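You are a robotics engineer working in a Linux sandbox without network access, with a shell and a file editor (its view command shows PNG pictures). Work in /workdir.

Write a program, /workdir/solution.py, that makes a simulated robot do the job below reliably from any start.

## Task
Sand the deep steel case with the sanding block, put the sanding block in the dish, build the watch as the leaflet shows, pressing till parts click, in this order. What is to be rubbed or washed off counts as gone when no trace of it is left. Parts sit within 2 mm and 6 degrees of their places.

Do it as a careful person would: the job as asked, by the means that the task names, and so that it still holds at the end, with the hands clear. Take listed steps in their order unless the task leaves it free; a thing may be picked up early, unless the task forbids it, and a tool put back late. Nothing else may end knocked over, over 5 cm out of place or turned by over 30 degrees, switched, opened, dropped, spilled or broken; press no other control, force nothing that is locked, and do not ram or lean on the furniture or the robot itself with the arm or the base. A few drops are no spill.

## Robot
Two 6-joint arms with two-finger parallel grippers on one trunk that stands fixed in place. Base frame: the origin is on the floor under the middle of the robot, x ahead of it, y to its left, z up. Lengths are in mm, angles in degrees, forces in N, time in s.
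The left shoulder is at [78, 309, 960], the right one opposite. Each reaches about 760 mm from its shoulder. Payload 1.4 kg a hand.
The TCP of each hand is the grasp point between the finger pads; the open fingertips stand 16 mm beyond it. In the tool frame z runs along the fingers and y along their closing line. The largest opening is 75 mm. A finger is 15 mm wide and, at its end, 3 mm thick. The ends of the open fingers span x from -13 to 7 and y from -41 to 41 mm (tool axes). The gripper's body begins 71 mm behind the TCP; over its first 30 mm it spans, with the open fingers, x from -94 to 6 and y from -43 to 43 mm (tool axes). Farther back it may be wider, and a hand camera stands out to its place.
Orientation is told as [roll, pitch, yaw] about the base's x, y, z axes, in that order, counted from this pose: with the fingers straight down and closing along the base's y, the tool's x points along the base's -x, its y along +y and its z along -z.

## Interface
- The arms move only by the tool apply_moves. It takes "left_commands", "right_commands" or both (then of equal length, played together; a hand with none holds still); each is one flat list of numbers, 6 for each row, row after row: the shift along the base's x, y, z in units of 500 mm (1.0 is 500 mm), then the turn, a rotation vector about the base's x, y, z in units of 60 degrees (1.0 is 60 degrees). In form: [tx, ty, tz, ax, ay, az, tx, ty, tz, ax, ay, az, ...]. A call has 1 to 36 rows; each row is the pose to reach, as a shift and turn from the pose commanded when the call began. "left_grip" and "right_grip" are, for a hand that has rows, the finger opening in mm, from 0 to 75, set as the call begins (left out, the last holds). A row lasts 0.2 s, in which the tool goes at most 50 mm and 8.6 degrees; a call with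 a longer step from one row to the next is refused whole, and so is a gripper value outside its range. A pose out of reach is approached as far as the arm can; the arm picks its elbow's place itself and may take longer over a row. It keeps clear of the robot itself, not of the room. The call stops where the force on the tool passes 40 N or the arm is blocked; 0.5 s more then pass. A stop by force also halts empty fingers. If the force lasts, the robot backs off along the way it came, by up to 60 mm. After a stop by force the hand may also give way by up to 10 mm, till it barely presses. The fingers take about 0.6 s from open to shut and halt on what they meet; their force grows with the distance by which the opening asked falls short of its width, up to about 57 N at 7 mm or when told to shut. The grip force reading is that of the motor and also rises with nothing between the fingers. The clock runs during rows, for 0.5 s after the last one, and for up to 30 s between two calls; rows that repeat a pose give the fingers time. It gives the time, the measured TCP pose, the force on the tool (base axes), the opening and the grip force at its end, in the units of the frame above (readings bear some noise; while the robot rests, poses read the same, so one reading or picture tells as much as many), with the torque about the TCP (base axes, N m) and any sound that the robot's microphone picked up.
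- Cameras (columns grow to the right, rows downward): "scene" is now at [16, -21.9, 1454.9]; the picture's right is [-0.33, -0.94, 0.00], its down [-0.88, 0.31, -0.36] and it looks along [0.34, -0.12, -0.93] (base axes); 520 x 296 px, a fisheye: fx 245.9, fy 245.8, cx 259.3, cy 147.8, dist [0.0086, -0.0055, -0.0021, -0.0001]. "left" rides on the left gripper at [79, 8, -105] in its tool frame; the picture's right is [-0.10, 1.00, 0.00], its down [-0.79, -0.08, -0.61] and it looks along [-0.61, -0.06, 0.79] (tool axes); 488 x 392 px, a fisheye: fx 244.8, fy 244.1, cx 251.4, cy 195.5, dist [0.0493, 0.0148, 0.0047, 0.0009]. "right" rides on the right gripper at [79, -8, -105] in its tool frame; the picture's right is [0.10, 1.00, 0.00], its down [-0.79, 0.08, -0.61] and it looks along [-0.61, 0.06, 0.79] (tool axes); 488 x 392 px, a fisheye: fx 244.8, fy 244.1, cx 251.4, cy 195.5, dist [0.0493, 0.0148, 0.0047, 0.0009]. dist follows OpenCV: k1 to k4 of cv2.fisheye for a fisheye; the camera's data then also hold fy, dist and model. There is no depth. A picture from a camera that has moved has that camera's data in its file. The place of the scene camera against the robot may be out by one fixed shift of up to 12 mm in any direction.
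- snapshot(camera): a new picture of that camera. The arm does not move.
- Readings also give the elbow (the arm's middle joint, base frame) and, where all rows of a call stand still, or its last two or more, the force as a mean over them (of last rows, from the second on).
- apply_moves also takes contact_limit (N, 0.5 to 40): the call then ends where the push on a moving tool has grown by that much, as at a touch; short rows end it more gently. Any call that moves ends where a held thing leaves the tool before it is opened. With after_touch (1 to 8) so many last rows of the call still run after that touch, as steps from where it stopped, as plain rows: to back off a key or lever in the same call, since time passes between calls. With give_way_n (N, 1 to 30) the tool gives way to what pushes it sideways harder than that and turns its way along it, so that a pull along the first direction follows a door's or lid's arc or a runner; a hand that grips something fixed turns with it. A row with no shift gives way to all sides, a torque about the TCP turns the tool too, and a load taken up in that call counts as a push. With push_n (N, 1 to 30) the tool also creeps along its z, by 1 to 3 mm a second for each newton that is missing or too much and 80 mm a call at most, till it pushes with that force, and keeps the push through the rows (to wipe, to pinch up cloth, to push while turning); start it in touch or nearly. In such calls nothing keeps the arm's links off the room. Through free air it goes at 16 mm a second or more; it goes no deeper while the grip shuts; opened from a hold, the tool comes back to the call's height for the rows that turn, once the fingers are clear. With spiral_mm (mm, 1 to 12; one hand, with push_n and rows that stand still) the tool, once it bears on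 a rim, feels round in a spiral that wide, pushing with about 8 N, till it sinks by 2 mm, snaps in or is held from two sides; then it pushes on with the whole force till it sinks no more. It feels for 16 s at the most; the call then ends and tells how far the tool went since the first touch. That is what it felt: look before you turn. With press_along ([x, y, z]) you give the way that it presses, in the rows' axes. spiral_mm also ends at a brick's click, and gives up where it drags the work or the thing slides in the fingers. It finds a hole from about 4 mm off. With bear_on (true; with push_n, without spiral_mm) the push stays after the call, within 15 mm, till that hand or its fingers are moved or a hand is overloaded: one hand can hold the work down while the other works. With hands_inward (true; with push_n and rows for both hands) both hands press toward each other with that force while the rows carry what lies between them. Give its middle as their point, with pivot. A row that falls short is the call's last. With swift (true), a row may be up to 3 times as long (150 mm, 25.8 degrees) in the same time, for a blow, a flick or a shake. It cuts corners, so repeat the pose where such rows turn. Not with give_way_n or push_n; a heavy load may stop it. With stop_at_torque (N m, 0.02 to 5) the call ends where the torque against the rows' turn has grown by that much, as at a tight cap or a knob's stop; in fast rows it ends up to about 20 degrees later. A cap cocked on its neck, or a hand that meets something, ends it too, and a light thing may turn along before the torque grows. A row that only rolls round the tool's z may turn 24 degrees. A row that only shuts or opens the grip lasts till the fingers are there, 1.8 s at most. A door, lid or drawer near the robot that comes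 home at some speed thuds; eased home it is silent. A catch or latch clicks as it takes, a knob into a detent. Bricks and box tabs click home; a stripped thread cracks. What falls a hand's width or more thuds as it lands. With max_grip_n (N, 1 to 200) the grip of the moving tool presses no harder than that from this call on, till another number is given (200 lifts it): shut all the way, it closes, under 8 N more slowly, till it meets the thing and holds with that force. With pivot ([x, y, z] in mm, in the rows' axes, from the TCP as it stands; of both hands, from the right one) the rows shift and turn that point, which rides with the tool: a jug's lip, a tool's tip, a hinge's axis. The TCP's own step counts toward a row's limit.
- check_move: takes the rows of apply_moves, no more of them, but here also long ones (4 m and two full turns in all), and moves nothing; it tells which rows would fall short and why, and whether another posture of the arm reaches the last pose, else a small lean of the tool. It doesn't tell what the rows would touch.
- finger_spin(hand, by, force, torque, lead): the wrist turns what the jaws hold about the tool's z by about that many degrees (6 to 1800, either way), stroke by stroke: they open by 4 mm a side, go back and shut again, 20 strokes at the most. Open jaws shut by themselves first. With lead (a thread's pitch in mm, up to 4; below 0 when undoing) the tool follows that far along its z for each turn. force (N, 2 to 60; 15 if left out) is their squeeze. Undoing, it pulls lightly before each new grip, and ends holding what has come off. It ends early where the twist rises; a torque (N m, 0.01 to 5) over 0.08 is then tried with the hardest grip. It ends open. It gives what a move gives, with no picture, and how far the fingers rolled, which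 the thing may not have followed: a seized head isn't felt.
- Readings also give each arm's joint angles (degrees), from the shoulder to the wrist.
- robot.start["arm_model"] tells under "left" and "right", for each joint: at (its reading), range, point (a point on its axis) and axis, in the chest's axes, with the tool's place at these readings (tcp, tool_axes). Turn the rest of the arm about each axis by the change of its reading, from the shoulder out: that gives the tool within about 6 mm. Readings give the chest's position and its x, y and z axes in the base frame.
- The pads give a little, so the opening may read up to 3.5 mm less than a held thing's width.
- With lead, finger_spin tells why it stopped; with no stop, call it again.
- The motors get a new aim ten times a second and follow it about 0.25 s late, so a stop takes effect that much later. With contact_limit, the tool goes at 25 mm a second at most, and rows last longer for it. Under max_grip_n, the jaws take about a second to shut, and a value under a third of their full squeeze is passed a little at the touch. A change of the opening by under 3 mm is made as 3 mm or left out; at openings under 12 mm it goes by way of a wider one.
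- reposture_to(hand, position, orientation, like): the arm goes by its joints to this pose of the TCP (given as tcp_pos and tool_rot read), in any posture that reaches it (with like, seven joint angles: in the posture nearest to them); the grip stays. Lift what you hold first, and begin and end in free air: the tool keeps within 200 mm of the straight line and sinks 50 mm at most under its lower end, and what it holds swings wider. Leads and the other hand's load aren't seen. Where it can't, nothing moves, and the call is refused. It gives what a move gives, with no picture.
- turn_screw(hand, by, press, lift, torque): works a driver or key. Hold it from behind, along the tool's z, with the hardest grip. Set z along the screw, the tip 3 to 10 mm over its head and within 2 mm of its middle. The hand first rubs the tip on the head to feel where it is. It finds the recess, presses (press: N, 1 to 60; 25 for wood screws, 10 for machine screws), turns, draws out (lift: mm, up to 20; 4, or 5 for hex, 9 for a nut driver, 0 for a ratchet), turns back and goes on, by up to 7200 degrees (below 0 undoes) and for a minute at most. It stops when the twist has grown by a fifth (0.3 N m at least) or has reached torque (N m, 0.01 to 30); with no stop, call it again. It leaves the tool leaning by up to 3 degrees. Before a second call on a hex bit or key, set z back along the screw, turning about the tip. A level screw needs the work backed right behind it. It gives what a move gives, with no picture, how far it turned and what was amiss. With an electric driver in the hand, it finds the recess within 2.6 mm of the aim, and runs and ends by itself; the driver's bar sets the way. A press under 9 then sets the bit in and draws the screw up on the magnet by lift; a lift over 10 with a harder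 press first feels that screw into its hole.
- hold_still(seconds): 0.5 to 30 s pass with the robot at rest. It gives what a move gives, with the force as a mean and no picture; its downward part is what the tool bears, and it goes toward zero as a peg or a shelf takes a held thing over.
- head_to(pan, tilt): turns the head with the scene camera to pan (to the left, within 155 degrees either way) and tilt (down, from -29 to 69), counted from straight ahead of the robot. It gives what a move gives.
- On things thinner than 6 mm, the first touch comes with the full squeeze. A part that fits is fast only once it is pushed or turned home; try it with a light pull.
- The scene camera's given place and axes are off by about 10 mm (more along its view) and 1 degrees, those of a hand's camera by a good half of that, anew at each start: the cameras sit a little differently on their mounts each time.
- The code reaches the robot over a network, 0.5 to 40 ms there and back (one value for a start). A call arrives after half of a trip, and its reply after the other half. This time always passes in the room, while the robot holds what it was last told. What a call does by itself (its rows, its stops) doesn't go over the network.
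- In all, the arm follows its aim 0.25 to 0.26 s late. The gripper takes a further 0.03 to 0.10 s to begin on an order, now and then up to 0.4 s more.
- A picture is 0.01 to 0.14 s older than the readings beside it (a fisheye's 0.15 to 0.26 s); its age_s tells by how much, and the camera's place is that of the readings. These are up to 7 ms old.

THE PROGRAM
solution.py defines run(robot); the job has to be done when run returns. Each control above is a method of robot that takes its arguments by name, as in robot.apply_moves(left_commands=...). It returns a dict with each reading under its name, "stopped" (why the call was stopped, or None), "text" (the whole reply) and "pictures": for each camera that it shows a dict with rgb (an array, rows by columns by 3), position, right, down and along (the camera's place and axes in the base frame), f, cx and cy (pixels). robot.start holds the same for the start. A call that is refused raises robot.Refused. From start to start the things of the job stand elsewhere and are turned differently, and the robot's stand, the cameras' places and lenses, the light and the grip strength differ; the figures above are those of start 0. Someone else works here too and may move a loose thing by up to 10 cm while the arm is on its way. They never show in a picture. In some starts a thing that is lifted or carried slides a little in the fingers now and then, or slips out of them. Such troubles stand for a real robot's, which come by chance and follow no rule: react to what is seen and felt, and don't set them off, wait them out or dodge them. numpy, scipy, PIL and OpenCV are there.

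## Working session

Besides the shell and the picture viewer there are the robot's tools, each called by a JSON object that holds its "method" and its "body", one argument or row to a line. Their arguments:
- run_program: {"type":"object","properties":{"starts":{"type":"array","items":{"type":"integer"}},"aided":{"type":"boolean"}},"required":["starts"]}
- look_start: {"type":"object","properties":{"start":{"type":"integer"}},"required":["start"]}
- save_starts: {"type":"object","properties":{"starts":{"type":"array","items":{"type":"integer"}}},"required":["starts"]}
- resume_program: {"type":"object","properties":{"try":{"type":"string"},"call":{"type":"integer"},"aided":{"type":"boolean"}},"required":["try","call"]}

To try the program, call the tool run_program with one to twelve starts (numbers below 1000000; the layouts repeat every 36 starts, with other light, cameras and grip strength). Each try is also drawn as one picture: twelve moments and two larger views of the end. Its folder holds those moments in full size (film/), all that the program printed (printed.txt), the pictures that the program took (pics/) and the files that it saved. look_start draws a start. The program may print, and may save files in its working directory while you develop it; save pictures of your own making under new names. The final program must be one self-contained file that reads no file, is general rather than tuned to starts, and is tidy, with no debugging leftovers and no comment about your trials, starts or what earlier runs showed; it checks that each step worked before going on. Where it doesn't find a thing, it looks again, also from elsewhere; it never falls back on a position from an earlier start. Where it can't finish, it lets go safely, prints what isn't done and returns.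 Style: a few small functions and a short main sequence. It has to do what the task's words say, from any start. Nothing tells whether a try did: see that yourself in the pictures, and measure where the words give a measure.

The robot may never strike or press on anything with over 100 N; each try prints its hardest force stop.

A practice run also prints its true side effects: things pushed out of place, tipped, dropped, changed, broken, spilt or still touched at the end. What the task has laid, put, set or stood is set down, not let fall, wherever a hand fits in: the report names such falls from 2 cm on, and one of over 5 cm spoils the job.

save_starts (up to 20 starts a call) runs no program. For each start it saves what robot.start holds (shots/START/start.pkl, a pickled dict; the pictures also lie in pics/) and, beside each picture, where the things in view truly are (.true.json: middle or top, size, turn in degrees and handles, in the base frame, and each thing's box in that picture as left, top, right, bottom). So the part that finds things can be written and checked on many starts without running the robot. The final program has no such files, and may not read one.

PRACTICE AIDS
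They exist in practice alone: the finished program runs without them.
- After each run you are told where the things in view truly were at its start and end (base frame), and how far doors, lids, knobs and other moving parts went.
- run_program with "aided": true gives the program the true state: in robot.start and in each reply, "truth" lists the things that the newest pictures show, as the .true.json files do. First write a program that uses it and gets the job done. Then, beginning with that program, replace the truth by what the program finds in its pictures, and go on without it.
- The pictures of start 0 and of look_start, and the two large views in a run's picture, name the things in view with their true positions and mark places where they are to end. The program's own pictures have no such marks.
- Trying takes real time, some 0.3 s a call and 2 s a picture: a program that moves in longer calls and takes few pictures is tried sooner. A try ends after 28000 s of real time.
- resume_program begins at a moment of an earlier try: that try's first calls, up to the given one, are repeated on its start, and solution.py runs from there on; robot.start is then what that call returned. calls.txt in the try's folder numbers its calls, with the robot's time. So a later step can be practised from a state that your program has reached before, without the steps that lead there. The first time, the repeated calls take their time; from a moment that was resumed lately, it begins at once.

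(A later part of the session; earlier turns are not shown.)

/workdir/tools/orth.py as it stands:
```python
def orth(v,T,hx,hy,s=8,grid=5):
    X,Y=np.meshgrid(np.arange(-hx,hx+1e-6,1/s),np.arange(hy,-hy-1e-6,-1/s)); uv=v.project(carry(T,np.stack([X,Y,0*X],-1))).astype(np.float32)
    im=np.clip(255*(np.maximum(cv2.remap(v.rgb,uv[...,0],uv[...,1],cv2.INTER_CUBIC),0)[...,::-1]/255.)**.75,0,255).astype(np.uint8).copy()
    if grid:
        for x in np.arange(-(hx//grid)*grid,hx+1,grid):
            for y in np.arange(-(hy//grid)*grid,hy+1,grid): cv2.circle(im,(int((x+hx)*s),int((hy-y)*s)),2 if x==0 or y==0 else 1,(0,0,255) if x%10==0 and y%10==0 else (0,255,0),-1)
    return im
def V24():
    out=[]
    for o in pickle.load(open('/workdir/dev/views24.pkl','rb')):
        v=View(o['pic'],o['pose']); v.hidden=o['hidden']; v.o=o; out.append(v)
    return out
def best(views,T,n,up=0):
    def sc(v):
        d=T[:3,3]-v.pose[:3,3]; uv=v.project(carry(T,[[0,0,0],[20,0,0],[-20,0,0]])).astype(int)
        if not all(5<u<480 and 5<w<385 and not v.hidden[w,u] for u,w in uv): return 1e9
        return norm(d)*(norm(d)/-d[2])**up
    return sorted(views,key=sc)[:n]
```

```bash
cd /workdir; cat src/60_plan.py src/70_handle.py
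```

```text
# ------------------------------------------------------------------ planning

LEANS = (-15, -6, 2, 8, 14, 20, 25, 30, 35, 39)
RELAY = 9  # what it costs to set a thing down and take it anew


def hand_points(width):
    """Points on the hand that meet the things on the table first, and some in its camera's sight."""
    hulls = hand_hulls(width)
    lower = [tips + share * (middles - tips) for hull in hulls[0:4:2] for tips, middles in [(hull[:4], hull[4:])]
             for share in (0, .1, .2, .35, .55, .8)]
    sight = [(75, 0, -80), (70, 0, -60), (62, 0, -40)]
    return np.vstack([*lower, *((points[:2] + points[2:]) / 2 for points in lower), *hulls[1:], sight])


def pose_costs(arm, poses, width, heights):
    """What speaks against each of these tool poses; infinite where it is out of reach or meets something."""
    flat = poses.reshape(-1, 4, 4)
    costs = np.full(len(flat), np.inf)
    room = arm.chain.room(arm.joints(flat))
    wrist = (flat @ [40, 0, -170, 1])[:, :2]
    near = np.flatnonzero((room > 3) & (norm(wrist - arm.chain.points[0, :2] * [1, -1], axis=1) > 230))
    if len(near):
        room = np.minimum(room[near], 5 + arm.chain.room(arm.joints(at(z=CRUISE - TABLE) @ flat[near])))
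        points = (flat[near] @ np.c_[hand_points(width), np.ones(len(hand_points(width)))].T).transpose(0, 2, 1)
        known, unknown = heights
        hit, close, doubtful, tall = (
            (layer[cells(points)] + TABLE - points[..., 2]).max(1).clip(0) for layer in
            (known, cv2.dilate(known, np.ones((5, 5))), unknown, np.where(unknown > 26, unknown + 10, 0)))
        lean = -np.degrees(np.arcsin(flat[near, 2, 0]))
        cost = ((lean - 8) / 12) ** 2 + 5 * np.clip(1 - room / 18, 0, 1) ** 2 + .2 * close + .6 * hit + .1 * doubtful
        for pose in arm.shunned:
            cost += 5 * ((norm((flat[near] - pose)[:, :3, 3], axis=1) < 9) & (norm(turn_of(flat[near] @ inv(pose)), axis=1) < 10))
        costs[near] = np.where((room > 0) & (hit < 7) & (tall < 3), cost, np.inf)
    return costs.reshape(poses.shape[:-2])


def cheapest(bench, poses, width, extra=0.0, skip=None, arms=None):
    """The arm and the tool pose that serve best; an arm that is at work is liked better."""
    heights = bench.heights(skip)
    costs = np.array([pose_costs(arm, poses, width, heights) + extra + .7 * (arm is not bench.active)
                      for arm in arms or bench.arms])
    arm, index = np.unravel_index(costs.argmin(), costs.shape)
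    if costs.min() == np.inf:
        raise Trouble("no arm gets there")
    return (arms or bench.arms)[arm], index


def free_spots(bench, thing):
    """A few poses for each yaw where the thing has room on the bare table before the holder."""
    clear = CELL * cv2.distanceTransform(bench.bare & (bench.heights(thing)[0] == 0), cv2.DIST_L2, 5)
    middles = GRID[::10, ::10].reshape(-1, 2)
    middles = middles[(middles[:, 0] < bench.holder.pose[0, 3] - 50) & (abs(middles[:, 1]) < 260)]
    points, spots = thing.edges[:, :2], []
    for yaw in range(0, 360, 30):
        pose = at(0, 0, TABLE, yaw) @ at(*-thing.corners.mean(0)[:2])
        room = clear[cells(middles[:, None] + points @ pose[:2, :2].T + pose[:2, 3])].min(1)
        order = np.argsort(norm(middles - [340, 0], axis=1) - 6 * np.minimum(room, 25))
        spots += [at(*middles[k]) @ pose for k in order[room[order] > 14][:25:8]]
    return np.array(spots)


def route(bench, thing, places, extra=0.0, then=None):
    """The arm, its hold (the tool's pose on the thing) and the index of the place to go for.

    Where no hold serves both ends, a free spot to change the hold at is given instead of the index.
    A hold that also serves for one of the places in then is liked better.
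    """
    def costs(arm, poses, holds):
        return pose_costs(arm, poses[:, None] @ holds, thing.width + 9, heights)

    def best(goals, toll):
        choices = [(np.inf, None, None, None)]
        for arm, (holds, first) in starts.items():
            total = first + costs(arm, goals, holds) + np.reshape(toll, (-1, 1))
            goal, hold = np.unravel_index(total.argmin(), total.shape)
            choices.append((total.min(), arm, holds[hold], goal))
        return min(choices, key=lambda choice: choice[0])

    heights = bench.heights(thing)
    every = np.array([grip @ fingertips(0, lean) for grip in thing.grips for lean in LEANS])
    starts = {arm: (inv(arm.held)[None], np.zeros(1)) for arm in bench.arms if arm.load is thing}
    for arm in [] if starts else bench.arms:
        first = costs(arm, thing.pose[None], every)[0] + .7 * (arm is not bench.active)
        first += (norm((every @ [*TIP, 1])[:, :2] - thing.centre[:2], axis=1) / 25) ** 2
        first += .5 * (norm(turn_of(inv(arm.pose) @ thing.pose @ every), axis=1) > 4)
        if then is not None:
            first += np.minimum(costs(arm, then, every).min(0), RELAY)
        if first.min() < np.inf:
            keep = np.argsort(first)[:min(90, np.isfinite(first).sum())]
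            starts[arm] = every[keep], first[keep]
    cost, arm, hold, index = best(places, extra)
    spots = free_spots(bench, thing) if cost > RELAY + 3 else []
    if len(spots):
        onward = np.min([(costs(arm, spots, every) + (costs(arm, places, every) + np.reshape(extra, (-1, 1))).min(0)).min(1)
                         for arm in bench.arms], 0)
        relay = best(spots, onward + RELAY)
        if relay[0] < cost:
            return relay[1], relay[2], spots[relay[3]]
    if cost == np.inf:
        raise Trouble(f"no hold on the {thing.name} serves")
    return arm, hold, int(index)


# ------------------------------------------------------------------ looking around

OVERVIEW = [(-110, 0, 235), (-85, 70, 235), (-85, -70, 235), (-165, 0, 215), (-130, 105, 215), (-130, -105, 215)]
CLOSE_UP = [(-45, 35, 165), (-45, -35, 165)]
ALONG_LUGS = [(0, 75), (-30, 75), (-45, 100), (-60, 130)]
SURVEY = {"left": [(40, 130), (-70, 190), (-150, 40)], "right": [(-150, -130), (-130, -300), (0, -220)]}


def look_at(bench, point, eyes=OVERVIEW, arms=None):
    """Takes a picture of a point with a hand's camera at one of these offsets from it."""
    camera = np.array([79, 0, -105])
    poses = np.array([frame(fingertips(yaw, lean)[:3, :3], np.add(point, eye)) @ at(*-camera)
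                      for eye in eyes for yaw in range(-105, 106, 15) for lean in LEANS])
    x, y, z = ((inv(poses) @ [*point, 1])[:, :3] - camera).T
    astray = ((np.degrees(np.arctan2(-x, z)) - 14) / 6) ** 2 + (np.degrees(np.arctan2(y, z)) / 15) ** 2
    arm, index = cheapest(bench, poses, 75, astray, arms=arms or [arm for arm in bench.arms if arm.load])
    bench.use(arm)
    arm.travel(poses[index], None if arm.load else 75)
    return bench.look(arm)


def survey(bench):
    """Looks over the table with both arms and notes where the loose things lie."""
    views = []
    for arm in bench.arms:
        if any(other.load for other in bench.arms if other is not arm):
            continue
        for point in ((450, 0, TABLE), (540, 0, TABLE), (470, 90, TABLE), (470, -90, TABLE)):
            if not arm.tied:
                view = look_at(bench, point if bench.holder.pose is None else bench.holder.middle + point - (450, 0, TABLE), arms=[arm])
                views += [view] * arm.tied
        if not arm.tied:
            raise Trouble("the holder is not to be seen")
        views += [look_at(bench, carry(bench.holder.pose, (x, y, 0)), arms=[arm]) for x, y in SURVEY[arm.side]]
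    for thing in bench.loose:
        if not bench.holding(thing):
            bench.detect(views, thing)


def search(bench, thing, anew=False):
    """Looks for a thing around its last place, then all over the table."""
    last = bench.holder.middle - (100, 0, 0) if thing.pose is None else thing.middle
    if anew:
        thing.pose = None
    for offset in ((0, 0), (-70, 70), (-70, -70), (50, 70), (50, -70)):
        view = look_at(bench, (*last[:2] + offset, TABLE))
        if thing in [other for other in bench.loose if other in (*bench.trays, thing) and bench.detect([view], other)]:
            return
    thing.pose = None
    survey(bench)
    if thing.pose is None:
        raise Trouble(f"the {thing.name} is not to be seen")


# ------------------------------------------------------------------ handling

def persist(step, *arguments, tries=6):
    """Repeats a step that runs into trouble."""
    for left in reversed(range(tries)):
        try:
            return step(*arguments)
        except Trouble as trouble:
            if not left:
                raise
            print(f"trying again: {trouble}")


def settle(bench, arm, goal, point, within, below=0.0, aside=0.0):
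    """Brings a point of the tool to the pose that goal() wants after a look, within so far along the holder's axes."""
    def miss():
        return carry(arm.pose, point) - carry(goal(), point)

    def near():
        return norm(miss() @ bench.holder.pose[:3, :3] / within) < 1 + attempt / 6

    bias = np.zeros(2)
    for attempt in range(10):
        arm.arrive(at(*-bias, -below) @ goal(), aside)
        bias = np.clip(bias + .4 * miss()[:2], -2, 2)
        if near() or attempt % 3 == 2:
            bench.look(arm)
            if near():
                return
    arm.insist(False, goal(), "does not get to its place")


def reach_for(bench, poses, opening, within, below=0.0, extra=0.0, skip=None):
    """Brings an empty hand to the best of these poses; gives the arm."""
    arm, index = cheapest(bench, poses, opening, extra, skip)
    bench.use(arm)
    arm.travel(poses[index], opening)
    bench.look(arm)
    settle(bench, arm, lambda: poses[index], TIP, within, below)
    return arm


def hover(bench, thing, places, extra, then):
    """Brings the best hand over the thing and makes sure of where it lies; gives the arm and its hold."""
    watcher, searched = None, False
    for _ in range(6):
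        arm, hold, _ = route(bench, thing, places, extra, then)
        gap = inv(arm.pose) @ thing.pose @ hold
        if arm is watcher and norm(turn_of(gap)) < 12 and apart(arm.pose, thing.pose @ hold) < 20:
            return arm, hold
        bench.use(arm)
        arm.travel(thing.pose @ hold, thing.width + 10)
        watcher = arm
        if not bench.detect([bench.look(arm)], thing) and not searched:
            search(bench, thing)
            watcher, searched = None, True
    raise Trouble(f"the {thing.name} does not stay where it was seen")


def take(bench, thing, places, extra=0.0, then=None):
    """Grips and lifts a thing with a hold that serves for one of the places."""
    if thing.pose is None:
        search(bench, thing)
    arm, hold = hover(bench, thing, places, extra, then)
    settle(bench, arm, lambda: thing.pose @ hold, TIP, (1.8, 1.8, 1.1 + thing.sink / 3))
    if thing.sink:
        arm.rise(-thing.sink, 3)
    arm.grip(0, 8, max_grip_n=thing.force)
    if abs(arm.width - thing.width) > 3.5:
        arm.shunned.append(arm.pose)
        arm.grip(thing.width + 10)
        search(bench, thing, anew=True)
        raise Trouble(f"the fingers missed the {thing.name}")
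    arm.load, arm.held = thing, inv(arm.pose) @ thing.pose
    arm.held[1, 3] -= carry(arm.held, thing.centre)[1]
    arm.rise(20, 6, thing.aside * thing.pose[:3, 0])
    bench.look(arm)


def land(bench, arm, base, place, within, below=0.0):
    """Lowers the load to a place on the base thing, aiming so far below it."""
    def goal():
        return base.pose @ place @ inv(arm.held)

    arm.travel(goal())
    if base not in bench.look(arm).things and base in bench.loose:
        search(bench, base)
        arm.travel(goal())
        bench.look(arm)
    settle(bench, arm, goal, arm.held[:3, 3], within, below, arm.load.aside * (base.pose @ place)[:3, 0])


def let_go(arm):
    thing, arm.load = arm.load, None
    thing.pose = arm.pose @ arm.held
    arm.grip(thing.width + 9, 5)
    arm.rise(8, 4)
    arm.rise(17)


def set_aside(bench, arm, spot):
    land(bench, arm, bench.holder, inv(bench.holder.pose) @ spot, 3.5, 4)
    let_go(arm)


def fetch(bench, thing, base, places, extra=0.0, then=None):
    """Gets the thing into a hand that reaches one of the places on the base thing; gives the arm and the place."""
    for _ in range(4):
        if not bench.holding(thing):
            take(bench, thing, base.pose @ places, extra, then)
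        arm, _, goal = route(bench, thing, base.pose @ places, extra)
        if isinstance(goal, int):
            return arm, places[goal]
        set_aside(bench, arm, goal)
    raise Trouble(f"no hand gets the {thing.name} to the {base.name}")


def press(bench, part, pads, opening):
    """Presses a part into its seat, harder and harder, with the fingertips at one of these frames on the seat."""
    seat = bench.case.pose @ part.seat
    poses = np.array([seat @ pad @ fingertips(0, lean) for pad in pads for lean in LEANS])
    arm = reach_for(bench, poses, opening, (1.8, 1.8, 3.5), -.8, skip=part)
    touch, point = arm.aim, carry(inv(arm.pose), seat[:3, 3])
    for force, step in ((5, 8), (11, 8), (17, 8), (23, 20), (31, 45), (39, 45)):
        free = arm.play([arm.straining(arm.angles, -force * UP, point)] * 2, step)
        if bench.clicks or not free:
            break
    if free:
        arm.play([touch], 10)
    arm.rise(25)


def pinch(bench, part, yaws, twist=0.0):
    """Closes the fingers lightly round the top of the case, which centres the part on it, and turns it by twist."""
    seat = bench.case.pose @ part.seat
    poses = np.array([seat @ at(z=-.5, yaw=yaw) @ fingertips(0, lean) for yaw in yaws for lean in LEANS])
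    arm = reach_for(bench, poses, 56, (1.4, 1.4, 2), skip=part)
    arm.grip(0, 8, max_grip_n=8)
    turned = inv(arm.pose) @ seat @ at(0, 0, -2, twist) @ inv(seat) @ arm.pose
    if twist:
        arm.play([arm.aim @ between(np.eye(4), turned, share) for share in (.25, .5, .75, 1, 1)])
    arm.grip(56, 5)
    arm.rise(25)
```

```bash
cd /workdir; cat src/80_job.py; cat dev/harness.py; cat dev/nosand.py; cat dev/o2.py
```

```text
# ------------------------------------------------------------------ the job

def turns(place, step=30):
    return np.array([place @ at(yaw=yaw) for yaw in range(0, 360, step)])


ON_RIM, IN_DISH = turns(at(z=RIM)), turns(at(z=DISH_FLOOR))


def watch_case(bench, sides=(1, -1)):
    """Measures how the case is turned in the holder, from one of these ends of it; gives the view."""
    view = look_at(bench, bench.case.pose[:3, 3], [(x, side * y, 165) for x, y in ALONG_LUGS for side in sides])
    bench.case.pose = turned_to_lugs(view, bench.case, bench.holder.pose @ at(z=CASE_FOOT))
    return view


def rust_map(bench):
    """A picture of the case's floor in which rust is bright."""
    view = watch_case(bench)
    x, y = np.mgrid[-18:18:.5, -18:18:.5]
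    points = carry(bench.case.pose, np.dstack([x, y, 0 * x + 2.6]))
    pixels, eye = view.project(points), carry(inv(bench.case.pose), view.pose[:3, 3])
    over_rim = np.dstack([x, y]) + eye[:2] * (RIM - 2.6) / eye[2]
    shown = (view.shows(pixels) & (np.hypot(x, y) < 16.5) & (norm(over_rim, axis=2) < 17)).astype(np.float32)
    red, _, blue = cv2.GaussianBlur(view.sample(pixels), (0, 0), 1.2).transpose(2, 0, 1)
    brown = (red - blue) / (red + blue + 1)
    return shown * (brown - cv2.GaussianBlur(brown * shown, (0, 0), 6) / (cv2.GaussianBlur(shown, (0, 0), 6) + 1e-6))


def rust_left(before, now):
    """The share of the first map's rust that the worst side of the case still has."""
    x, y = np.mgrid[-18:18:.5, -18:18:.5]
    sides = [abs(wrap(np.degrees(np.arctan2(y, x)) - side)) < 50 for side in range(0, 360, 45)]
    return max((before * now)[side].sum() / ((before ** 2)[side].sum() + .1 * (before ** 2).sum()) for side in sides)


def rub(arm, rim, loops, force=9.0):
    """Moves the block round on the case's rim. It leans a little into the offset, so that its trailing end is free."""
    phases = np.linspace(0, 2 * np.pi, 8, endpoint=False)
    offsets = np.c_[5 * np.sin(phases), -11 * np.cos(phases), 0 * phases]
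    headings = np.c_[5 * np.cos(phases), 11 * np.sin(phases), 0 * phases]
    aims = []
    for offset, heading in zip(offsets, headings):
        pose = rim @ frame(turn([0, .3 * offset[0], 0]), offset) @ inv(arm.held)
        push = force * (.33 * rim[:3, :3] @ heading / norm(heading) - UP)
        aims.append(arm.straining(arm.joints(pose), push, arm.held[:3, 3]))
    touch = arm.aim
    done = arm.play([arm.straining(arm.angles, -force * UP, arm.held[:3, 3])], 12) and arm.play(aims * loops)
    arm.play([arm.straining(arm.joints(rim @ inv(arm.held)), -force * UP, arm.held[:3, 3])] * 2, 12)
    arm.play([touch], 12)
    arm.rise(15)
    if not done:
        raise Trouble("the block caught on the case")


def sand_once(bench):
    arm, place = fetch(bench, bench.block, bench.case, ON_RIM, then=bench.dish.pose @ IN_DISH)
    land(bench, arm, bench.case, place, (1.3, 1.3, 4), 1.5)
    rub(arm, bench.case.pose @ place, 27)


def sand(bench):
    """Sands till the rust no longer shows, and half as long again for its last traces."""
    persist(fetch, bench, bench.block, bench.case, ON_RIM, 0.0, bench.dish.pose @ IN_DISH)
    before, rounds = persist(rust_map, bench), 0
    while rounds < 3 or rust_left(before, persist(rust_map, bench)) > .12:
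        persist(sand_once, bench)
        rounds += 1
        if rounds > 14:
            raise Trouble("the rust does not come off")
    for _ in range(rounds // 2 + 1):
        persist(sand_once, bench)


def clear_dish(bench):
    """Lays a strap that is in the way on the bare table."""
    for strap in (bench.buckle, bench.tail):
        if strap.pose is None or bench.dish.pose is None:
            continue
        points = carry(inv(bench.dish.pose) @ strap.pose, strap.edges[:, :3])
        if bench.holding(strap) or (norm(points[:, :2], axis=1) < 36).any():
            spots = inv(bench.holder.pose) @ free_spots(bench, strap)
            arm, place = fetch(bench, strap, bench.holder, spots)
            set_aside(bench, arm, bench.holder.pose @ place)


def put_block_away(bench):
    if bench.dish.pose is None:
        search(bench, bench.dish)
    arm, place = fetch(bench, bench.block, bench.dish, IN_DISH)
    land(bench, arm, bench.dish, place, 3.5, 4)
    let_go(arm)
    if not bench.detect([bench.look(arm)], bench.block) or apart(bench.block.pose, bench.dish.pose) > 15:
        raise Trouble("the block is not in the dish")


def lay_on_case(bench, part, places, within, extra=0.0):
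    """Lets a part go just over one of these places on the case."""
    arm, place = fetch(bench, part, bench.case, at(z=part.drop) @ places, extra)
    land(bench, arm, bench.case, place, within)
    let_go(arm)
    part.pose = bench.case.pose @ at(z=-part.drop) @ place
    return bench.look(arm)


def drop_in(bench, part, places):
    """The ring and the dial lie loose on the floor of the case."""
    view = lay_on_case(bench, part, places, (.9, .9, 2.5))
    for eye in CLOSE_UP + [None]:
        if part in view.things and bench.seated(part, part.pose):
            return bench.fitted(part)
        view = look_at(bench, part.middle, [eye] if eye else OVERVIEW)
    search(bench, part, anew=True)
    raise Trouble(f"the {part.name} is not in its seat")


def fit_dial(bench):
    watch_case(bench)
    drop_in(bench, bench.dial, bench.dial.seat[None])


def at_seat(bench, part):
    return part.pose is not None and not bench.holding(part) and apart(part.pose, bench.case.pose @ part.seat) < 8


def click_in(bench, part, pad_sets, opening):
    """Presses a part that lies at its seat till it clicks; else looks where it is. Tells whether it is fitted."""
    for pads in pad_sets:
        if not bench.clicks and at_seat(bench, part):
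            press(bench, part, pads, opening)
    if bench.clicks:
        bench.fitted(part)
        return True
    return bench.detect([look_at(bench, bench.case.middle)], part) and False


def fit_cover(bench, part, height, opening):
    if not at_seat(bench, part):
        lay_on_case(bench, part, turns(part.seat), (.8, .8, 1.6))
    if not click_in(bench, part, [turns(at(z=height), 15)], opening):
        for yaws in (range(-60, -29, 15), range(30, 61, 15)):
            if at_seat(bench, part):
                pinch(bench, part, yaws)
        raise Trouble(f"the {part.name} did not click")


def straighten(bench, side):
    """Turns the case by its bezel till the lugs at this end point along the bar that is to bear the strap."""
    for _ in range(4):
        watch_case(bench, [side])
        askew = yaw_of(inv(bench.holder.pose) @ bench.case.pose)
        if abs(askew) < 2.7 or any(arm.load for arm in bench.arms):
            return
        pinch(bench, bench.bezel, range(0, 360, 15), -askew)


def strap_pads(rise):
    """One fingertip goes on the strap; the other, higher by rise, goes on the glass and keeps the case from tipping."""
    slope = frame(turn([0, np.degrees(np.arcsin(rise / 40.6)), 0]))
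    return [at(9, 0, 5.3, swing) @ slope @ at(-20.3, yaw=yaw) for swing in range(-12, 13, 6) for yaw in (90, -90)]


def fit_strap(bench, strap):
    straighten(bench, np.sign(strap.seat[1, 3]))
    rolls = np.array([0, 7, -7, 14, -14])
    if not bench.clicks:
        places = strap.seat @ np.array([frame(turn([roll, 0, 0])) for roll in rolls])
        lay_on_case(bench, strap, places, (.45, 1, 2.5), abs(rolls) / 2)
    if not click_in(bench, strap, [strap_pads(11), strap_pads(12.5)], 38):
        raise Trouble(f"the {strap.name} did not click")


def finish(bench):
    """Sets down what is still held and takes the hands away."""
    for arm in bench.arms:
        try:
            if arm.load:
                spots = inv(bench.holder.pose) @ free_spots(bench, arm.load)
                set_aside(bench, arm, bench.holder.pose @ fetch(bench, arm.load, bench.holder, spots)[1])
            arm.park()
        except Trouble as trouble:
            print(f"the {arm.side} hand is not clear: {trouble}")


def run(robot):
    bench = Bench(robot)
    steps = [("finding the things", survey), ("clearing the dish", clear_dish), ("sanding the case", sand),
             ("putting the block in the dish", put_block_away),
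             ("fitting the ring", drop_in, bench.ring, turns(bench.ring.seat)), ("fitting the dial", fit_dial),
             ("fitting the glass", fit_cover, bench.glass, 5, 8),
             ("fitting the bezel", fit_cover, bench.bezel, 6.8, 39),
             ("fitting the buckle strap", fit_strap, bench.buckle), ("fitting the tail strap", fit_strap, bench.tail)]
    for number, (name, step, *arguments) in enumerate(steps):
        try:
            persist(step, bench, *arguments)
        except Trouble as trouble:
            print(f"{trouble}; not done: {', '.join(name for name, *_ in steps[number:])}")
            break
    finish(bench)

# ================================================================== DEV HARNESS
import resource, pickle, builtins, functools, time, traceback
np.set_printoptions(linewidth=220, suppress=True, formatter={'float': lambda x: f'{x:g}'})
_out = open('log.txt', 'w'); LOG = []; TRUTH = {}; CLOCK = [0]; DEPTH = [0]; BENCH = []; SPY = []; QUIET = [True]; CALLS = [0]
def r1(x): return np.round(x, 1)
def r2(x): return np.round(x, 2)
def say(*a): builtins.print(f'{CLOCK[0]:6.1f}', ' ' * DEPTH[0], *a, file=_out, flush=True)
def print(*a): say('PRINT', *a); builtins.print(*a)
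def P(T):
    h = BENCH[0].holder.pose if BENCH else None; p = T[:3, 3] - (0 if T[2, 3] < 300 else (0, 0, TABLE) if h is None else h[:3, 3])
    return f'({p[0]:.1f} {p[1]:.1f} {p[2]:.1f} y{yaw_of(T):.1f} t{min(tilt_of(T),180-tilt_of(T)):.1f})'
def show(x):
    if isinstance(x, Thing): return x.name
    if isinstance(x, Arm): return x.side
    if isinstance(x, View): return f'#{getattr(x,"index","?")}'
    if isinstance(x, np.ndarray): return P(x) if x.shape == (4, 4) else str(r2(x)) if x.size < 8 else '.'
    if isinstance(x, (list, tuple)): return '[' + ' '.join(map(show, x)) + ']' if len(x) < 5 else '.'
    if isinstance(x, (float, np.floating)): return f'{x:.2f}'
    return str(x) if isinstance(x, (int, str, bool, np.bool_, type(None))) else '.'
def traced(f, name, quiet=False):
    @functools.wraps(f)
    def g(*a, **k):
        if not quiet: say('>', name, *[show(x) for x in a if show(x) != '.'], f'@{CALLS[0]}')
        DEPTH[0] += 1
        try: r = f(*a, **k)
        except Exception as e: DEPTH[0] -= 1; say('!', name, repr(e)); raise
        DEPTH[0] -= 1
        if quiet: say('=', name, *[show(x) for x in a if show(x) != '.'], '->', show(r))
        elif r is not None: say('<', name, show(r))
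        return r
    return g
NAMES = {'holder': 'deep steel case', 'case': 'deep steel case', 'parts board': 'watch parts board', 'dial': 'dial movement', 'glass': 'domed watch glass', 'bezel': 'fluted bezel'}
MID = {'glass': 2.6, 'movement ring': 2.25, 'dial': 3.6, 'bezel': 3.5, 'sanding block': 11, 'dish': 7.2, 'parts board': 9.5, 'strap rest': 8.5}
def true_text(name, pose=None):
    t = SPY[0].seen.get(NAMES.get(name, name))
    if not t or 'centre' not in t: return ''
    if pose is None or not HOLDER or BENCH[0].holder.pose is None: return f"T[{t['centre'][0]:.0f} {t['centre'][1]:.0f} {t['foot_top_z'][0]-740:.0f}..{t['foot_top_z'][1]-740:.0f} yaw {t.get('yaw')} tilt {t.get('tilt')}]"
    mid = carry(pose, {'tail strap': (56.7, 0, 1.8), 'buckle strap': (42.7, 0, 2), 'case': (2.2, 0, 5.9)}.get(name, (0, 0, MID.get(name, 0))))
    rel = np.array(t['centre']) - HOLDER[0]; err = mid - BENCH[0].holder.pose[:3, 3] - rel
    dy = wrap(yaw_of(pose) - t.get('yaw', 0) - {'dial': 90, 'case': 90, 'buckle strap': 180}.get(name, 0))
    if name not in ('dial', 'tail strap', 'buckle strap'): dy = (dy + 90) % 180 - 90
    ytxt = '' if name in ('glass', 'bezel', 'movement ring') else f' {dy:.1f}d'
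    return f"T[{rel[0]:.0f} {rel[1]:.0f} {t['foot_top_z'][0]-740:.0f}..{t['foot_top_z'][1]-740:.0f} y{t.get('yaw'):.0f} t{t.get('tilt'):.0f}] E[{err[0]:.1f} {err[1]:.1f} {err[2]:.1f}{ytxt}]"
HOLDER = []
class Spy:
    def __init__(s, robot): s.robot = robot; s.start = robot.start; s.Refused = robot.Refused; s.truth(robot.start); SPY.append(s)
    def truth(s, d):
        s.seen = {t['name']: t for t in d.get('truth') or [] if 'centre' in t or 'top' in t}; TRUTH.update(s.seen)
        c = s.seen.get('deep steel case')
        if c and not HOLDER: HOLDER.append(np.array([round((c['centre'][0] - 22) / 50) * 50 + 19.8, round(c['centre'][1] / 50) * 50, 740]))
    def snapshot(s, **k):
        d = s.robot.snapshot(**k); s.truth(d); CALLS[0] += 1; return d
    def hold_still(s, **k):
        d = s.robot.hold_still(**k); CLOCK[0] = d['clock']; CALLS[0] += 1
        if 'heard' in d['text']: say('   TEXT', [l for l in d['text'].split('\n') if 'heard' in l])
        return d
    def apply_moves(s, **k):
        d = s.robot.apply_moves(**k); CLOCK[0] = d['clock']; s.last = d; CALLS[0] += 1
        extra = [l for l in d['text'].split('\n') if not l.startswith(('left_', 'right_', 'chest', 'head', 'clock', 'left joints', 'right joints', 'stops so far')) and 'joints allow' not in l]
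        side = 'left' if 'left_commands' in k else 'right'
        if extra: say('   TEXT', extra, d[side + '_wrist_force'], 'width', d[side + '_grip_width'])
        return d
_look = Arm.look
def look(s, *a, **k):
    v = _look(s, *a, **k); v.index = len(LOG); st = [f.name for f in traceback.extract_stack()]
    v.entry = dict(pic=v.picture, side=s.side, read=s.read, errors=s.errors, angles=s.angles, mount=s.mount, width=s.width, balance=s.balance, aim=s.aim,
        truth=dict(s.robot.seen), clock=CLOCK[0], tag='/'.join(n for n in st[-14:] if n in TAGS), load=s.load and s.load.name, held=s.held, fits=[], pose=v.pose,
        things={t.name: t.pose for t in BENCH[0].things})
    LOG.append(v.entry); return v
Arm.look = look
_fit = View.fit
def fit(s, thing, guess, *a, **k):
    r = _fit(s, thing, guess, *a, **k); q, pose, _ = r
    if hasattr(s, 'entry'):
        s.entry['fits'].append((thing.name, guess, pose, q, s.pose)); d = inv(guess) @ pose; s.last_fit = (q, d)
    return r
View.fit = fit
_init = Bench.__init__
def init(s, robot): BENCH.append(s); _init(s, robot)
Bench.__init__ = init
def dtext(d): return f'{r1(d[:3,3])}{r1(turn_of(d))}'
_blook = Bench.look
def blook(s, arm):
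    e0 = arm.pose; h0 = arm.held; v = _blook(s, arm); F = v.entry['fits']; h = [f for f in F if f[0] == 'holder']
    v.entry.update(pose=v.pose, balance=v.balance)
    if arm.load: F = [f for f in F if f[0] == arm.load.name]
    txt = f'look #{v.index} {arm.side} {P(arm.pose @ at(z=16))} holder {max([f[3] for f in h], default=0):.2f} shift {r1(arm.pose[:3,3]-e0[:3,3])}'
    if arm.load: txt += f' | load q {F[-1][3]:.2f} d {dtext(inv(h0) @ arm.held)} at {P(arm.load.pose)} {true_text(arm.load.name, arm.load.pose)}'
    say(txt); return v
Bench.look = blook
_bfit = Bench.fit; SCORES = []
def bfit(s, view, thing, guess, *a):
    r = _bfit(s, view, thing, guess, *a); r[1] is None or SCORES.append((r[0], view.last_fit[0] if hasattr(view, 'last_fit') else 0, r[1], view.index)); return r
Bench.fit = bfit
_detect = Bench.detect
def detect(s, views, thing, anywhere=True):
    del SCORES[:]; old = thing.pose; r = _detect(s, views, thing, anywhere); S = sorted(SCORES, key=lambda f: -f[0])
    if S and not anywhere and not any(n in [f.name for f in traceback.extract_stack()] for n in ('take', 'land', 'lay_on_case')) : pass
    elif S and not anywhere and norm(thing.middle - BENCH[0].active.pose[:3, 3]) > 60: pass
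    elif S:
        nxt = [f[0] for f in S if apart(f[2], S[0][2]) > 10][:1]
        say(f'  detect {thing.name} {"any" if anywhere else ""} {"ok" if r else "NO"} #{S[0][3]} {S[0][0]:.2f} q {S[0][1]:.2f} next {r2(nxt)} {P(S[0][2])}', true_text(thing.name, S[0][2]))
    else: say(f'  detect {thing.name} nothing')
    return r
Bench.detect = detect
_wc = watch_case
def watch_case(b, *a):
    v = _wc(b, *a); say('  case', P(b.case.pose), true_text('case', b.case.pose)); return v
_arrive = Arm.arrive
def arrive(s, pose, *a):
    _arrive(s, pose, *a); say('  arrive', r1((s.pose @ at(z=16))[:3, 3] - (pose @ at(z=16))[:3, 3]), 'F', SPY[0].last[s.side + '_wrist_force'])
Arm.arrive = arrive
_route = route
def route(bench, thing, *a):
    t = time.process_time(); arm, hold, goal = _route(bench, thing, *a)
    say(f'route {thing.name} {arm.side} tool {P(thing.pose @ hold)} lean {-np.degrees(np.arcsin(hold[2,0])):.0f} goal {show(goal)} cpu {time.process_time()-t:.1f}'); return arm, hold, goal
TAGS = 'survey search look_at hover take land let_go set_aside fetch press rust_map rub sand_once sand clear_dish put_block_away drop_in click_in pinch fit_cover straighten fit_strap finish'.split()
for _n in TAGS:
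    if _n in globals() and _n not in ('look_at', 'hover', 'fetch'): globals()[_n] = traced(globals()[_n], _n)
TAGS += ['settle', 'lay_on_case']
rust_left = traced(rust_left, 'rust_left', True)
def tr(tag):
    S = SPY[0].seen; out = []
    for n in ('deep steel case', 'dial movement', 'domed watch glass', 'fluted bezel', 'buckle strap', 'tail strap'):
        t = S.get(n)
        if t and HOLDER and norm((t['centre'] - HOLDER[0])[:2]) < (100 if 'strap' in n else 30):
            c = np.subtract(t['centre'], HOLDER[0]); z = np.subtract(t['foot_top_z'], 740)
            out.append(f"{n.split()[0 if 'strap' in n or 'dial' in n else -1]} {c[0]:.0f},{c[1]:.0f} y{t['yaw']:.0f} t{t['tilt']:.0f} z{z[0]:.0f}..{z[1]:.0f}")
    say('TR', tag, ' | '.join(out))
_press = press
def press(b, part, *a):
    tr('before'); _press(b, part, *a); b.active.look(); tr(f'after clicks {b.clicks}')
STATES = []; STEP = [0]; _persist = persist
def state_of(b):
    return dict(call=CALLS[0], step=STEP[0], clock=CLOCK[0], holder=HOLDER[:], start=b.start0, bare=np.packbits(b.bare), active=b.active and b.active.side,
        loose=[t.name for t in b.parts], things={t.name: {k: v for k, v in vars(t).items() if k in ('pose', 'fitted')} for t in b.things},
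        arms=[{k: (v and v.name if k == 'load' else list(v) if isinstance(v, list) else v) for k, v in vars(a).items() if k not in ('robot', 'chain')} for a in b.arms])
def persist(step, *a, **k):
    if [f.name for f in traceback.extract_stack()].count('persist') > 1 or traceback.extract_stack()[-2].name != 'run': return _persist(step, *a, **k)
    STEP[0] += 1
    if RESUME and STEP[0] < RESUME['step']: return
    if STEP[0] > LAST_STEP: return
    STATES.append(state_of(BENCH[0])); say(f'STEP {STEP[0]} @{CALLS[0]}')
    return _persist(step, *a, **k)
RESUME = None; LAST_STEP = 99
_init2 = Bench.__init__
def init2(s, robot):
    if not RESUME:
        s.start0 = {k: v for k, v in robot.start.items() if k in ('arm_model', 'chest position')}; return _init2(s, robot)
    R = RESUME; robot.start = {**robot.start, **R['start'], 'pictures': {'left': 0, 'right': 0}}; s.start0 = R['start']
    f, n = Arm.find_mount, Arm.note; Arm.find_mount = lambda a, p: None; Arm.note = lambda a, r: setattr(a, 'read', None)
    _init2(s, robot); Arm.find_mount, Arm.note = f, n
    T = {t.name: t for t in s.things}; HOLDER[:] = R['holder']; CALLS[0] = R['call']; CLOCK[0] = R['clock']
    for n, d in R['things'].items(): vars(T[n]).update(d)
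    for a, d in zip(s.arms, R['arms']): vars(a).update({'clicks': 0, 'lags': [], **d}); a.load = a.load and T[a.load]
    s.parts = [T[n] for n in R['loose']]; s.bare = np.unpackbits(R['bare'])[:s.bare.size].reshape(s.bare.shape); s.active = next((a for a in s.arms if a.side == R['active']), None)
Bench.__init__ = init2
_run = run
def run(robot):
    t = time.process_time()
    try: _run(Spy(robot))
    except Exception: say(traceback.format_exc()); builtins.print('CRASH', traceback.format_exc().splitlines()[-1])
    finally:
        say('END cpu', time.process_time() - t)
        say('MAXRSS MB', resource.getrusage(resource.RUSAGE_SELF).ru_maxrss // 1024)
        pickle.dump(LOG, open('log.pkl', 'wb')); pickle.dump(STATES, open('states.pkl', 'wb'))

def sand(bench): pass
# strap detection in single views
__name__='x'; exec(open('/workdir/dev/prof.py').read())
b=bench_at(32,10,10); L=load(32,10); H0=true_holder(L); T=merged(L); H=b.holder.pose
for i in range(67,85):
    v=view_of(L[i]); b.buckle.pose=None; S=[]; f=b.fit; b.fit=lambda *a:(S.append(f(*a)),S[-1])[1]; ok=b.detect([v],b.buckle); del b.fit
    F=best_of(S); print(i,ok,r2(F.quality),F.pose is not None and r1(err('buckle strap',F.pose,T,H,H0)), r2(np.mean(v.sharpness(at(*(H[:3,3]-H0))[:3,3]+np.array([T['buckle strap']['centre']])))))
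```

```bash
cd /workdir; cat tools/new.py; cat dev/prof.py; cat dev/o1.py; cat dev/pv.py; cat ev lg rs; cat tools/lay.py; ls runs | tail -30; df -h /workdir | tail -1; free -m
```

```text
import sys,glob; sys.path.insert(0,'/workdir/tools')
from ld import *
for _f in sorted(glob.glob('/workdir/src/*.py')): exec(compile(open(_f).read(),_f,'exec'))
np.set_printoptions(linewidth=200,suppress=True)
def r1(x): return np.round(x,1)
def r2(x): return np.round(x,2)
exec(open('/workdir/tools/orth.py').read())
def table_gain(rgb):
    c=rgb[:200].reshape(-1,3).astype(float); c=c[c.sum(1)>150]; b=(c[:,2]-c[:,0])/c.sum(1); return TABLE_COLOUR/np.median(c[b>np.percentile(b,75)],0)
def V24():
    out=[]; G={}
    O=pickle.load(open('/workdir/dev/views24.pkl','rb'))
    for o in O: G.setdefault((o['start'],o['side']),[]).append(table_gain(o['pic']['rgb']))
    for o in O:
        v=View(o['pic'],o['pose'],np.median(G[o['start'],o['side']],0)); v.hidden|=o['hidden']; v.o=o; out.append(v)
    return out
def mark(v,thing,pose,others=(),reach=2):
    e,_=v.visible_edges(thing,pose,others)
    if len(e)==0: return
    p,n,s=v.trace(e,pose,reach); q=v.project(carry(pose,e[:,:3])); v.marks=getattr(v,'marks',[])+[(q,(abs(((q-p)*n).sum(1))<.8)&(s>3))]
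def draw(v,scale=3,crop=None,at=None,size=60):
    im=cv2.resize(np.clip(255*(v.rgb[...,::-1]/255.)**.75,0,255).astype(np.uint8),None,fx=scale,fy=scale,interpolation=cv2.INTER_CUBIC)
    for q,good in getattr(v,'marks',[]):
        for a,g in zip(q,good): cv2.circle(im,tuple(np.round((a+.5)*scale-.5).astype(int)),1 if scale>2.4 else 0,(0,255,0) if g else (0,0,255),-1)
    if at is not None:
        c=v.project(at[:3,3]); im=cv2.getRectSubPix(im,(int(2*size*scale),int(1.6*size*scale)),tuple(float(a) for a in np.round((c+.5)*scale-.5)))
    im=im[::-1,::-1]
    if crop: im=im[int(crop[1]*scale):int(crop[3]*scale),int(crop[0]*scale):int(crop[2]*scale)]
    return im.copy()
def tune(views,build,p0,sig={},free=None,rounds=(3,2,2),dflt=1.5):
    """fit shape parameters; each view has .T (thing pose), optional .others; free = per-view spread of the pose"""
    keys=list(p0); x0=np.array([p0[k] for k in keys],float); x=x0.copy(); S=np.array([sig.get(k,dflt) for k in keys]); D=lambda x:dict(zip(keys,x))
    for v in views: v.d=np.zeros(6)
    P=lambda v,d:v.T@frame(turn(d[3:]),d[:3]); F=np.array(free if free else [1e-3]*6,float)**-2
    for reach in rounds:
        t=build(D(x)); ts=[build(D(x+1e-4*e)) for e in np.eye(len(x))]; dP=np.array([(u.edges[:,:3]-t.edges[:,:3])/1e-4 for u in ts])
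        t.edges=np.c_[t.edges]; index={tuple(r):i for i,r in enumerate(t.edges)}; xb=x.copy(); obs=[]
        for v in views:
            e,_=v.visible_edges(t,P(v,v.d),getattr(v,'others',()))
            obs.append((np.array([index[tuple(r)] for r in e]),*v.trace(e,P(v,v.d),reach)) if len(e)>5 else None)
        for it in range(4):
            H=np.diag(S**-2.); g=(x-x0)/S**2; back=[]; R=[]; W=[]
            for v,o in zip(views,obs):
                if o is None: back.append(None); continue
                idx,uv,n,st=o; X=t.edges[idx,:3]+np.tensordot(x-xb,dP[:,idx],1); res=lambda X,d:((v.project(carry(P(v,d),X))-uv)*n).sum(1); r=res(X,v.d)
                Jp=np.array([(res(X+.01*d[idx],v.d)-r)/.01 for d in dP]).T; Jc=np.array([(res(X,v.d+1e-3*e)-r)/1e-3 for e in np.eye(6)]).T
                w=np.clip(st/8,0,1)**2/(1+(4*r/reach)**2)**2*4/reach**2
                A=Jc.T@(w[:,None]*Jc)+np.diag(F); B=Jc.T@(w[:,None]*Jp); a=Jc.T@(w*r)+F*v.d; Ai=inv(A)
                H+=Jp.T@(w[:,None]*Jp)-B.T@Ai@B; g+=Jp.T@(w*r)-B.T@Ai@a; back.append((Ai,B,a)); R+=list(abs(r)); W+=list((abs(r)<.8)&(st>3))
            dx=-np.linalg.solve(H,g); x+=dx
            for v,b in zip(views,back):
                if b: v.d=v.d-b[0]@(b[2]+b[1]@dx)
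    print(t.name,len(views),'med',r2(np.median(R)),'q',r2(np.mean(W)),' '.join(f'{k}={a:.2f}({b:.2f})' for k,a,b in zip(keys,x,np.sqrt(np.diag(inv(H))))))
    t=build(D(x))
    for v in views: v.marks=[]; v.fitted=P(v,v.d); mark(v,t,v.fitted,getattr(v,'others',()))
    return D(x)
NAMES={'holder':'deep steel case','case':'deep steel case','parts board':'watch parts board','dial':'dial movement','glass':'domed watch glass','bezel':'fluted bezel'}
def true_pose(name,T):
    t=T.get(NAMES.get(name,name))
    if t is None or 'centre' not in t: return None
    x,y,z=t['centre']; yaw=t.get('yaw',0); foot=t['foot_top_z'][0]
    if name=='holder': return at(x-2.2,y,740,0)
    if name=='case': return at(x,y,761.7,yaw+90)@at(-2.2)
    if name=='tail strap': return at(x,y,z-1.8,yaw)@at(-56.7)
    if name=='buckle strap': return at(x,y,z-2,yaw+180)@at(-42.7)
    if name=='dial': return at(x,y,foot,yaw+90)
    return at(x,y,foot,yaw)
def merged(L):
    T={}
    for e in L: T.update(e['truth'])
    return T
def view_of(e,pose=None,balance=None):
    v=View(e['pic'],e['pose'] if pose is None else pose,e['balance'] if balance is None else balance,e.get('angles')); v.e=e
    for hull in hand_hulls(e['width'])[:-1]: v.hide(carry(v.pose@inv(e['mount']),hull))
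    return v

_START0=pickle.load(open('/workdir/shots/0/start.pkl','rb'))
def fake_arm(side,mount):
    f=Arm.find_mount; Arm.find_mount=lambda s,p:mount
    a=Arm(type('R',(),{'start':_START0}),side); Arm.find_mount=f; return a

def all_things():
    T=[make_holder(),make_case(),*make_trays(),make_block(),*make_round_parts(),*make_straps()]
    return {t.name:t for t in T}
THINGS=all_things()
def last_fit(e,name,best=True):
    F=[f for f in e['fits'] if f[0]==name]; f=max(F,key=lambda f:f[3]) if best else F[-1]; return f
def shot(run,start,i,name,scale=4,size=55,marks=True,pose=None,_C={}):
    if (run,start) not in _C: _C[run,start]=load(run,start)
    e=_C[run,start][i]; f=last_fit(e,name) if pose is None else (name,pose,pose,0,e['pose']); v=view_of(e,f[4])
    if marks:
        oth=[]
        for n,p in e['things'].items():
            if p is not None and n!=name: t=all_things()[n]; t.pose=p; oth.append(t)
        mark(v,THINGS[name],f[2],oth)
    im=draw(v,scale,at=f[2]@at(*THINGS[name].corners.mean(0)),size=size); cv2.putText(im,f'{start}#{i} q{f[3]:.2f}',(3,14),0,.5,(0,0,255),1); return im

def fake_bench(holder):
    A=Arm; globals()['Arm']=lambda r,s:type('A',(),{'load':None,'side':s})()
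    b=Bench(None); globals()['Arm']=A
    b.holder.pose=holder; b.case.pose=holder@at(z=CASE_FOOT); return b
MID = {'glass': 2.6, 'movement ring': 2.25, 'dial': 3.6, 'bezel': 3.5, 'sanding block': 11, 'dish': 7.2, 'parts board': 9.5, 'strap rest': 8.5}
def true_holder(L):
    c=next(e['truth']['deep steel case'] for e in L if 'deep steel case' in e['truth'])['centre']
    return np.array([round((c[0]-22)/50)*50+19.8, round(c[1]/50)*50, 740])
def err(name,pose,truth,H,H0):
    t=truth.get(NAMES.get(name,name))
    if t is None or 'centre' not in t or pose is None: return None
    mid=carry(pose,{'tail strap':(56.7,0,1.8),'buckle strap':(42.7,0,2),'case':(2.2,0,5.9)}.get(name,(0,0,MID.get(name,0))))
    dy=wrap(yaw_of(pose)-t.get('yaw',0)-{'dial':90,'case':90,'buckle strap':180}.get(name,0))
    if name not in ('dial','tail strap','buckle strap'): dy=(dy+90)%180-90
    if name in ('glass','bezel','movement ring'): dy=0
    return np.r_[mid-H[:3,3]-(t['centre']-H0),dy]
exec(open('/workdir/tools/new.py').read())
import time,cProfile,pstats,resource
def bench_at(run,st,step):
    S=[s for s in pickle.load(open(f'/workdir/runs/{run:03d}_start{st}/states.pkl','rb')) if s['step']==step][0]
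    f=Arm.find_mount; Arm.find_mount=lambda a,p:None
    b=Bench(type('R',(),{'start':{**_START0,**S['start']}})); Arm.find_mount=f
    T={t.name:t for t in b.things}
    for n,d in S['things'].items(): vars(T[n]).update(d)
    for a,d in zip(b.arms,S['arms']): vars(a).update(d); a.load=a.load and T[a.load]
    b.parts=[T[n] for n in S['loose']]; b.bare=np.unpackbits(S['bare'])[:b.bare.size].reshape(b.bare.shape); return b
if __name__=='__main__':
    b=bench_at(32,1,6); L=load(32,1); e=L[24]; a=b.arms[e['side']=='right']; a.errors=e['errors']; a.angles=e['angles']
    def T(n,f):
        t=time.process_time(); w=time.time(); f(); print(n,round(time.process_time()-t,2),round(time.time()-w,2),resource.getrusage(0).ru_maxrss//1024)
    a.look=lambda:view_of(e); a.travel=lambda *x:None; b.use=lambda a:None
    P=cProfile.Profile(); P.enable()
    T('look',lambda:b.look(a)); T('detect',lambda:b.detect([view_of(e)],b.ring)); T('detect',lambda:b.detect([view_of(e)],b.buckle))
    T('heights',lambda:b.heights(None)); T('route',lambda:route(b,b.ring,b.case.pose@turns(b.ring.seat)))
    T('look_at',lambda:look_at(b,b.case.middle)); T('survey',lambda:[b.detect([view_of(x) for x in L[:8]],t) for t in b.loose])
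    P.disable(); pstats.Stats(P).sort_stats('tottime').print_stats(12)
exec(open('/workdir/tools/new.py').read())
import time
def one(a):
    L=load(*a); L=[e for e in L if e['tag'].startswith('survey')]; H=L[-1]['things']['holder']; H0=true_holder(L); T=merged(L)
    b=fake_bench(H); V=[view_of(e) for e in L]; t=time.process_time(); out=[]
    for th in b.loose:
        S=[]; f=b.fit; b.fit=lambda *a:(S.append(f(*a)),S[-1])[1]; b.detect(V,th); del b.fit
        E=err(th.name,th.pose,T,H,H0); S.sort(key=lambda s:-s[0])
        nxt=[s[0] for s in S if apart(s[1],S[0][1])>20][:1]
        bad=E is None or norm(E[:2])>8 or abs(E[2])>5 or abs(E[3])>8
        out.append(f"{th.name[:6]} {S[0][0] if S else 0:.2f}/{nxt[0] if nxt else 0:.2f}"+(f" !{None if E is None else np.round(E).astype(int)}" if bad else ''))
    return f'{a[1]} {time.process_time()-t:.0f}s '+' '.join(out)
if __name__=='__main__':
    from multiprocessing import Pool
    jobs=[(int(r),int(d.split('start')[1])) for r in sys.argv[1:] for d in sorted(glob.glob(f'/workdir/runs/{int(r):03d}_start*'))]
    for s in Pool(2).imap(one,jobs): print(s)
# pv.py RUN START thing scale size cols i j k ... : crops round the case (thing '-' = no marks)
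exec(open('/workdir/tools/new.py').read())
run,st,name,scale,size,cols=int(sys.argv[1]),int(sys.argv[2]),sys.argv[3],float(sys.argv[4]),int(sys.argv[5]),int(sys.argv[6]); L=load(run,st); ims=[]
for i in map(int,sys.argv[7:]):
    e=L[i]
    if name in THINGS and any(f[0]==name for f in e['fits']): im=shot(run,st,i,name,scale,size)
    else:
        v=view_of(e); im=draw(v,scale,at=v.pose@inv(e['mount'])@at(z=16) if name=='tip' else e['things']['case']@at(0,float(name[1:] or 0) if name[0]=='-' else 0,8),size=size); cv2.putText(im,f'{st}#{i}',(3,14),0,.5,(0,0,255),1)
    ims.append(im)
sheet(ims,'/workdir/v/a.png',cols,1)
#!/bin/bash
# ev RUN START... : events
r=$1; shift
for s in "$@"; do echo "== $s"; grep "${P:-TR\|TEXT\|PRINT\|STEP}" $(printf "runs/%03d_start%d/log.txt" $((10#$r)) $s) | sed 's/  */ /g; s/\.0 / /g; s/\.0,/,/g' | cut -c1-${W:-170}; done
#!/bin/bash
# lg run start 'pattern' nlines [occurrence] [exclude]
f=$(printf "/workdir/runs/%03d_start%d/log.txt" $((10#$1)) $2)
n=$(grep -n -- "$3" $f | sed -n "${5:-1}p" | cut -d: -f1)
tail -n +$n $f | grep -v -- "${6:-^zzz}" | head -${4:-30} | sed 's/  */ /g; s/\.0 / /g; s/-0 /0 /g' | cut -c1-${W:-200}
#!/bin/bash
# ./rs RUN START STEP [LAST_STEP] : append the saved state to solution.py (after ./mk.sh ... H) and tell the call number
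cd /workdir; python3 - "$@" <<'P'
import sys,pickle,zlib,base64
run,start,step=map(int,sys.argv[1:4]); S=[s for s in pickle.load(open(f'runs/{run:03d}_start{start}/states.pkl','rb')) if s['step']==step][0]
open('solution.py','a').write(f"\nimport zlib,base64\nRESUME=pickle.loads(zlib.decompress(base64.b64decode({base64.b64encode(zlib.compress(pickle.dumps(S)))!r})))\nLAST_STEP={sys.argv[4] if len(sys.argv)>4 else 99}\n")
print(f'try {run:03d}_start{start} call',S['call'])
P
import json,glob,pickle
def layout(n):
    T={}
    for f in sorted(glob.glob(f'/workdir/shots/{n}/pics/*.true.json')):
        d=json.load(open(f))
        for t in (d if isinstance(d,list) else d.get('things',d.get('truth',[]))):
            if 'centre' in t: T[t['name']]=t
    return T
019_start9
020_start12
020_start15
020_start24
020_start9
021_start12
021_start15
021_start24
022_start15
023_start15
024_start15
025_start15
026_start15
027_start15
028_start15
029_start15
030_start15
031_start15
032_start0
032_start1
032_start10
032_start11
032_start2
032_start3
032_start4
032_start5
032_start6
032_start7
032_start8
032_start9
/dev/vda        252G  4.4G   77G   6% /
               total        used        free      shared  buff/cache   available
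Mem:            3984         332        3413          13         464        3651
Swap:              0           0           0
```

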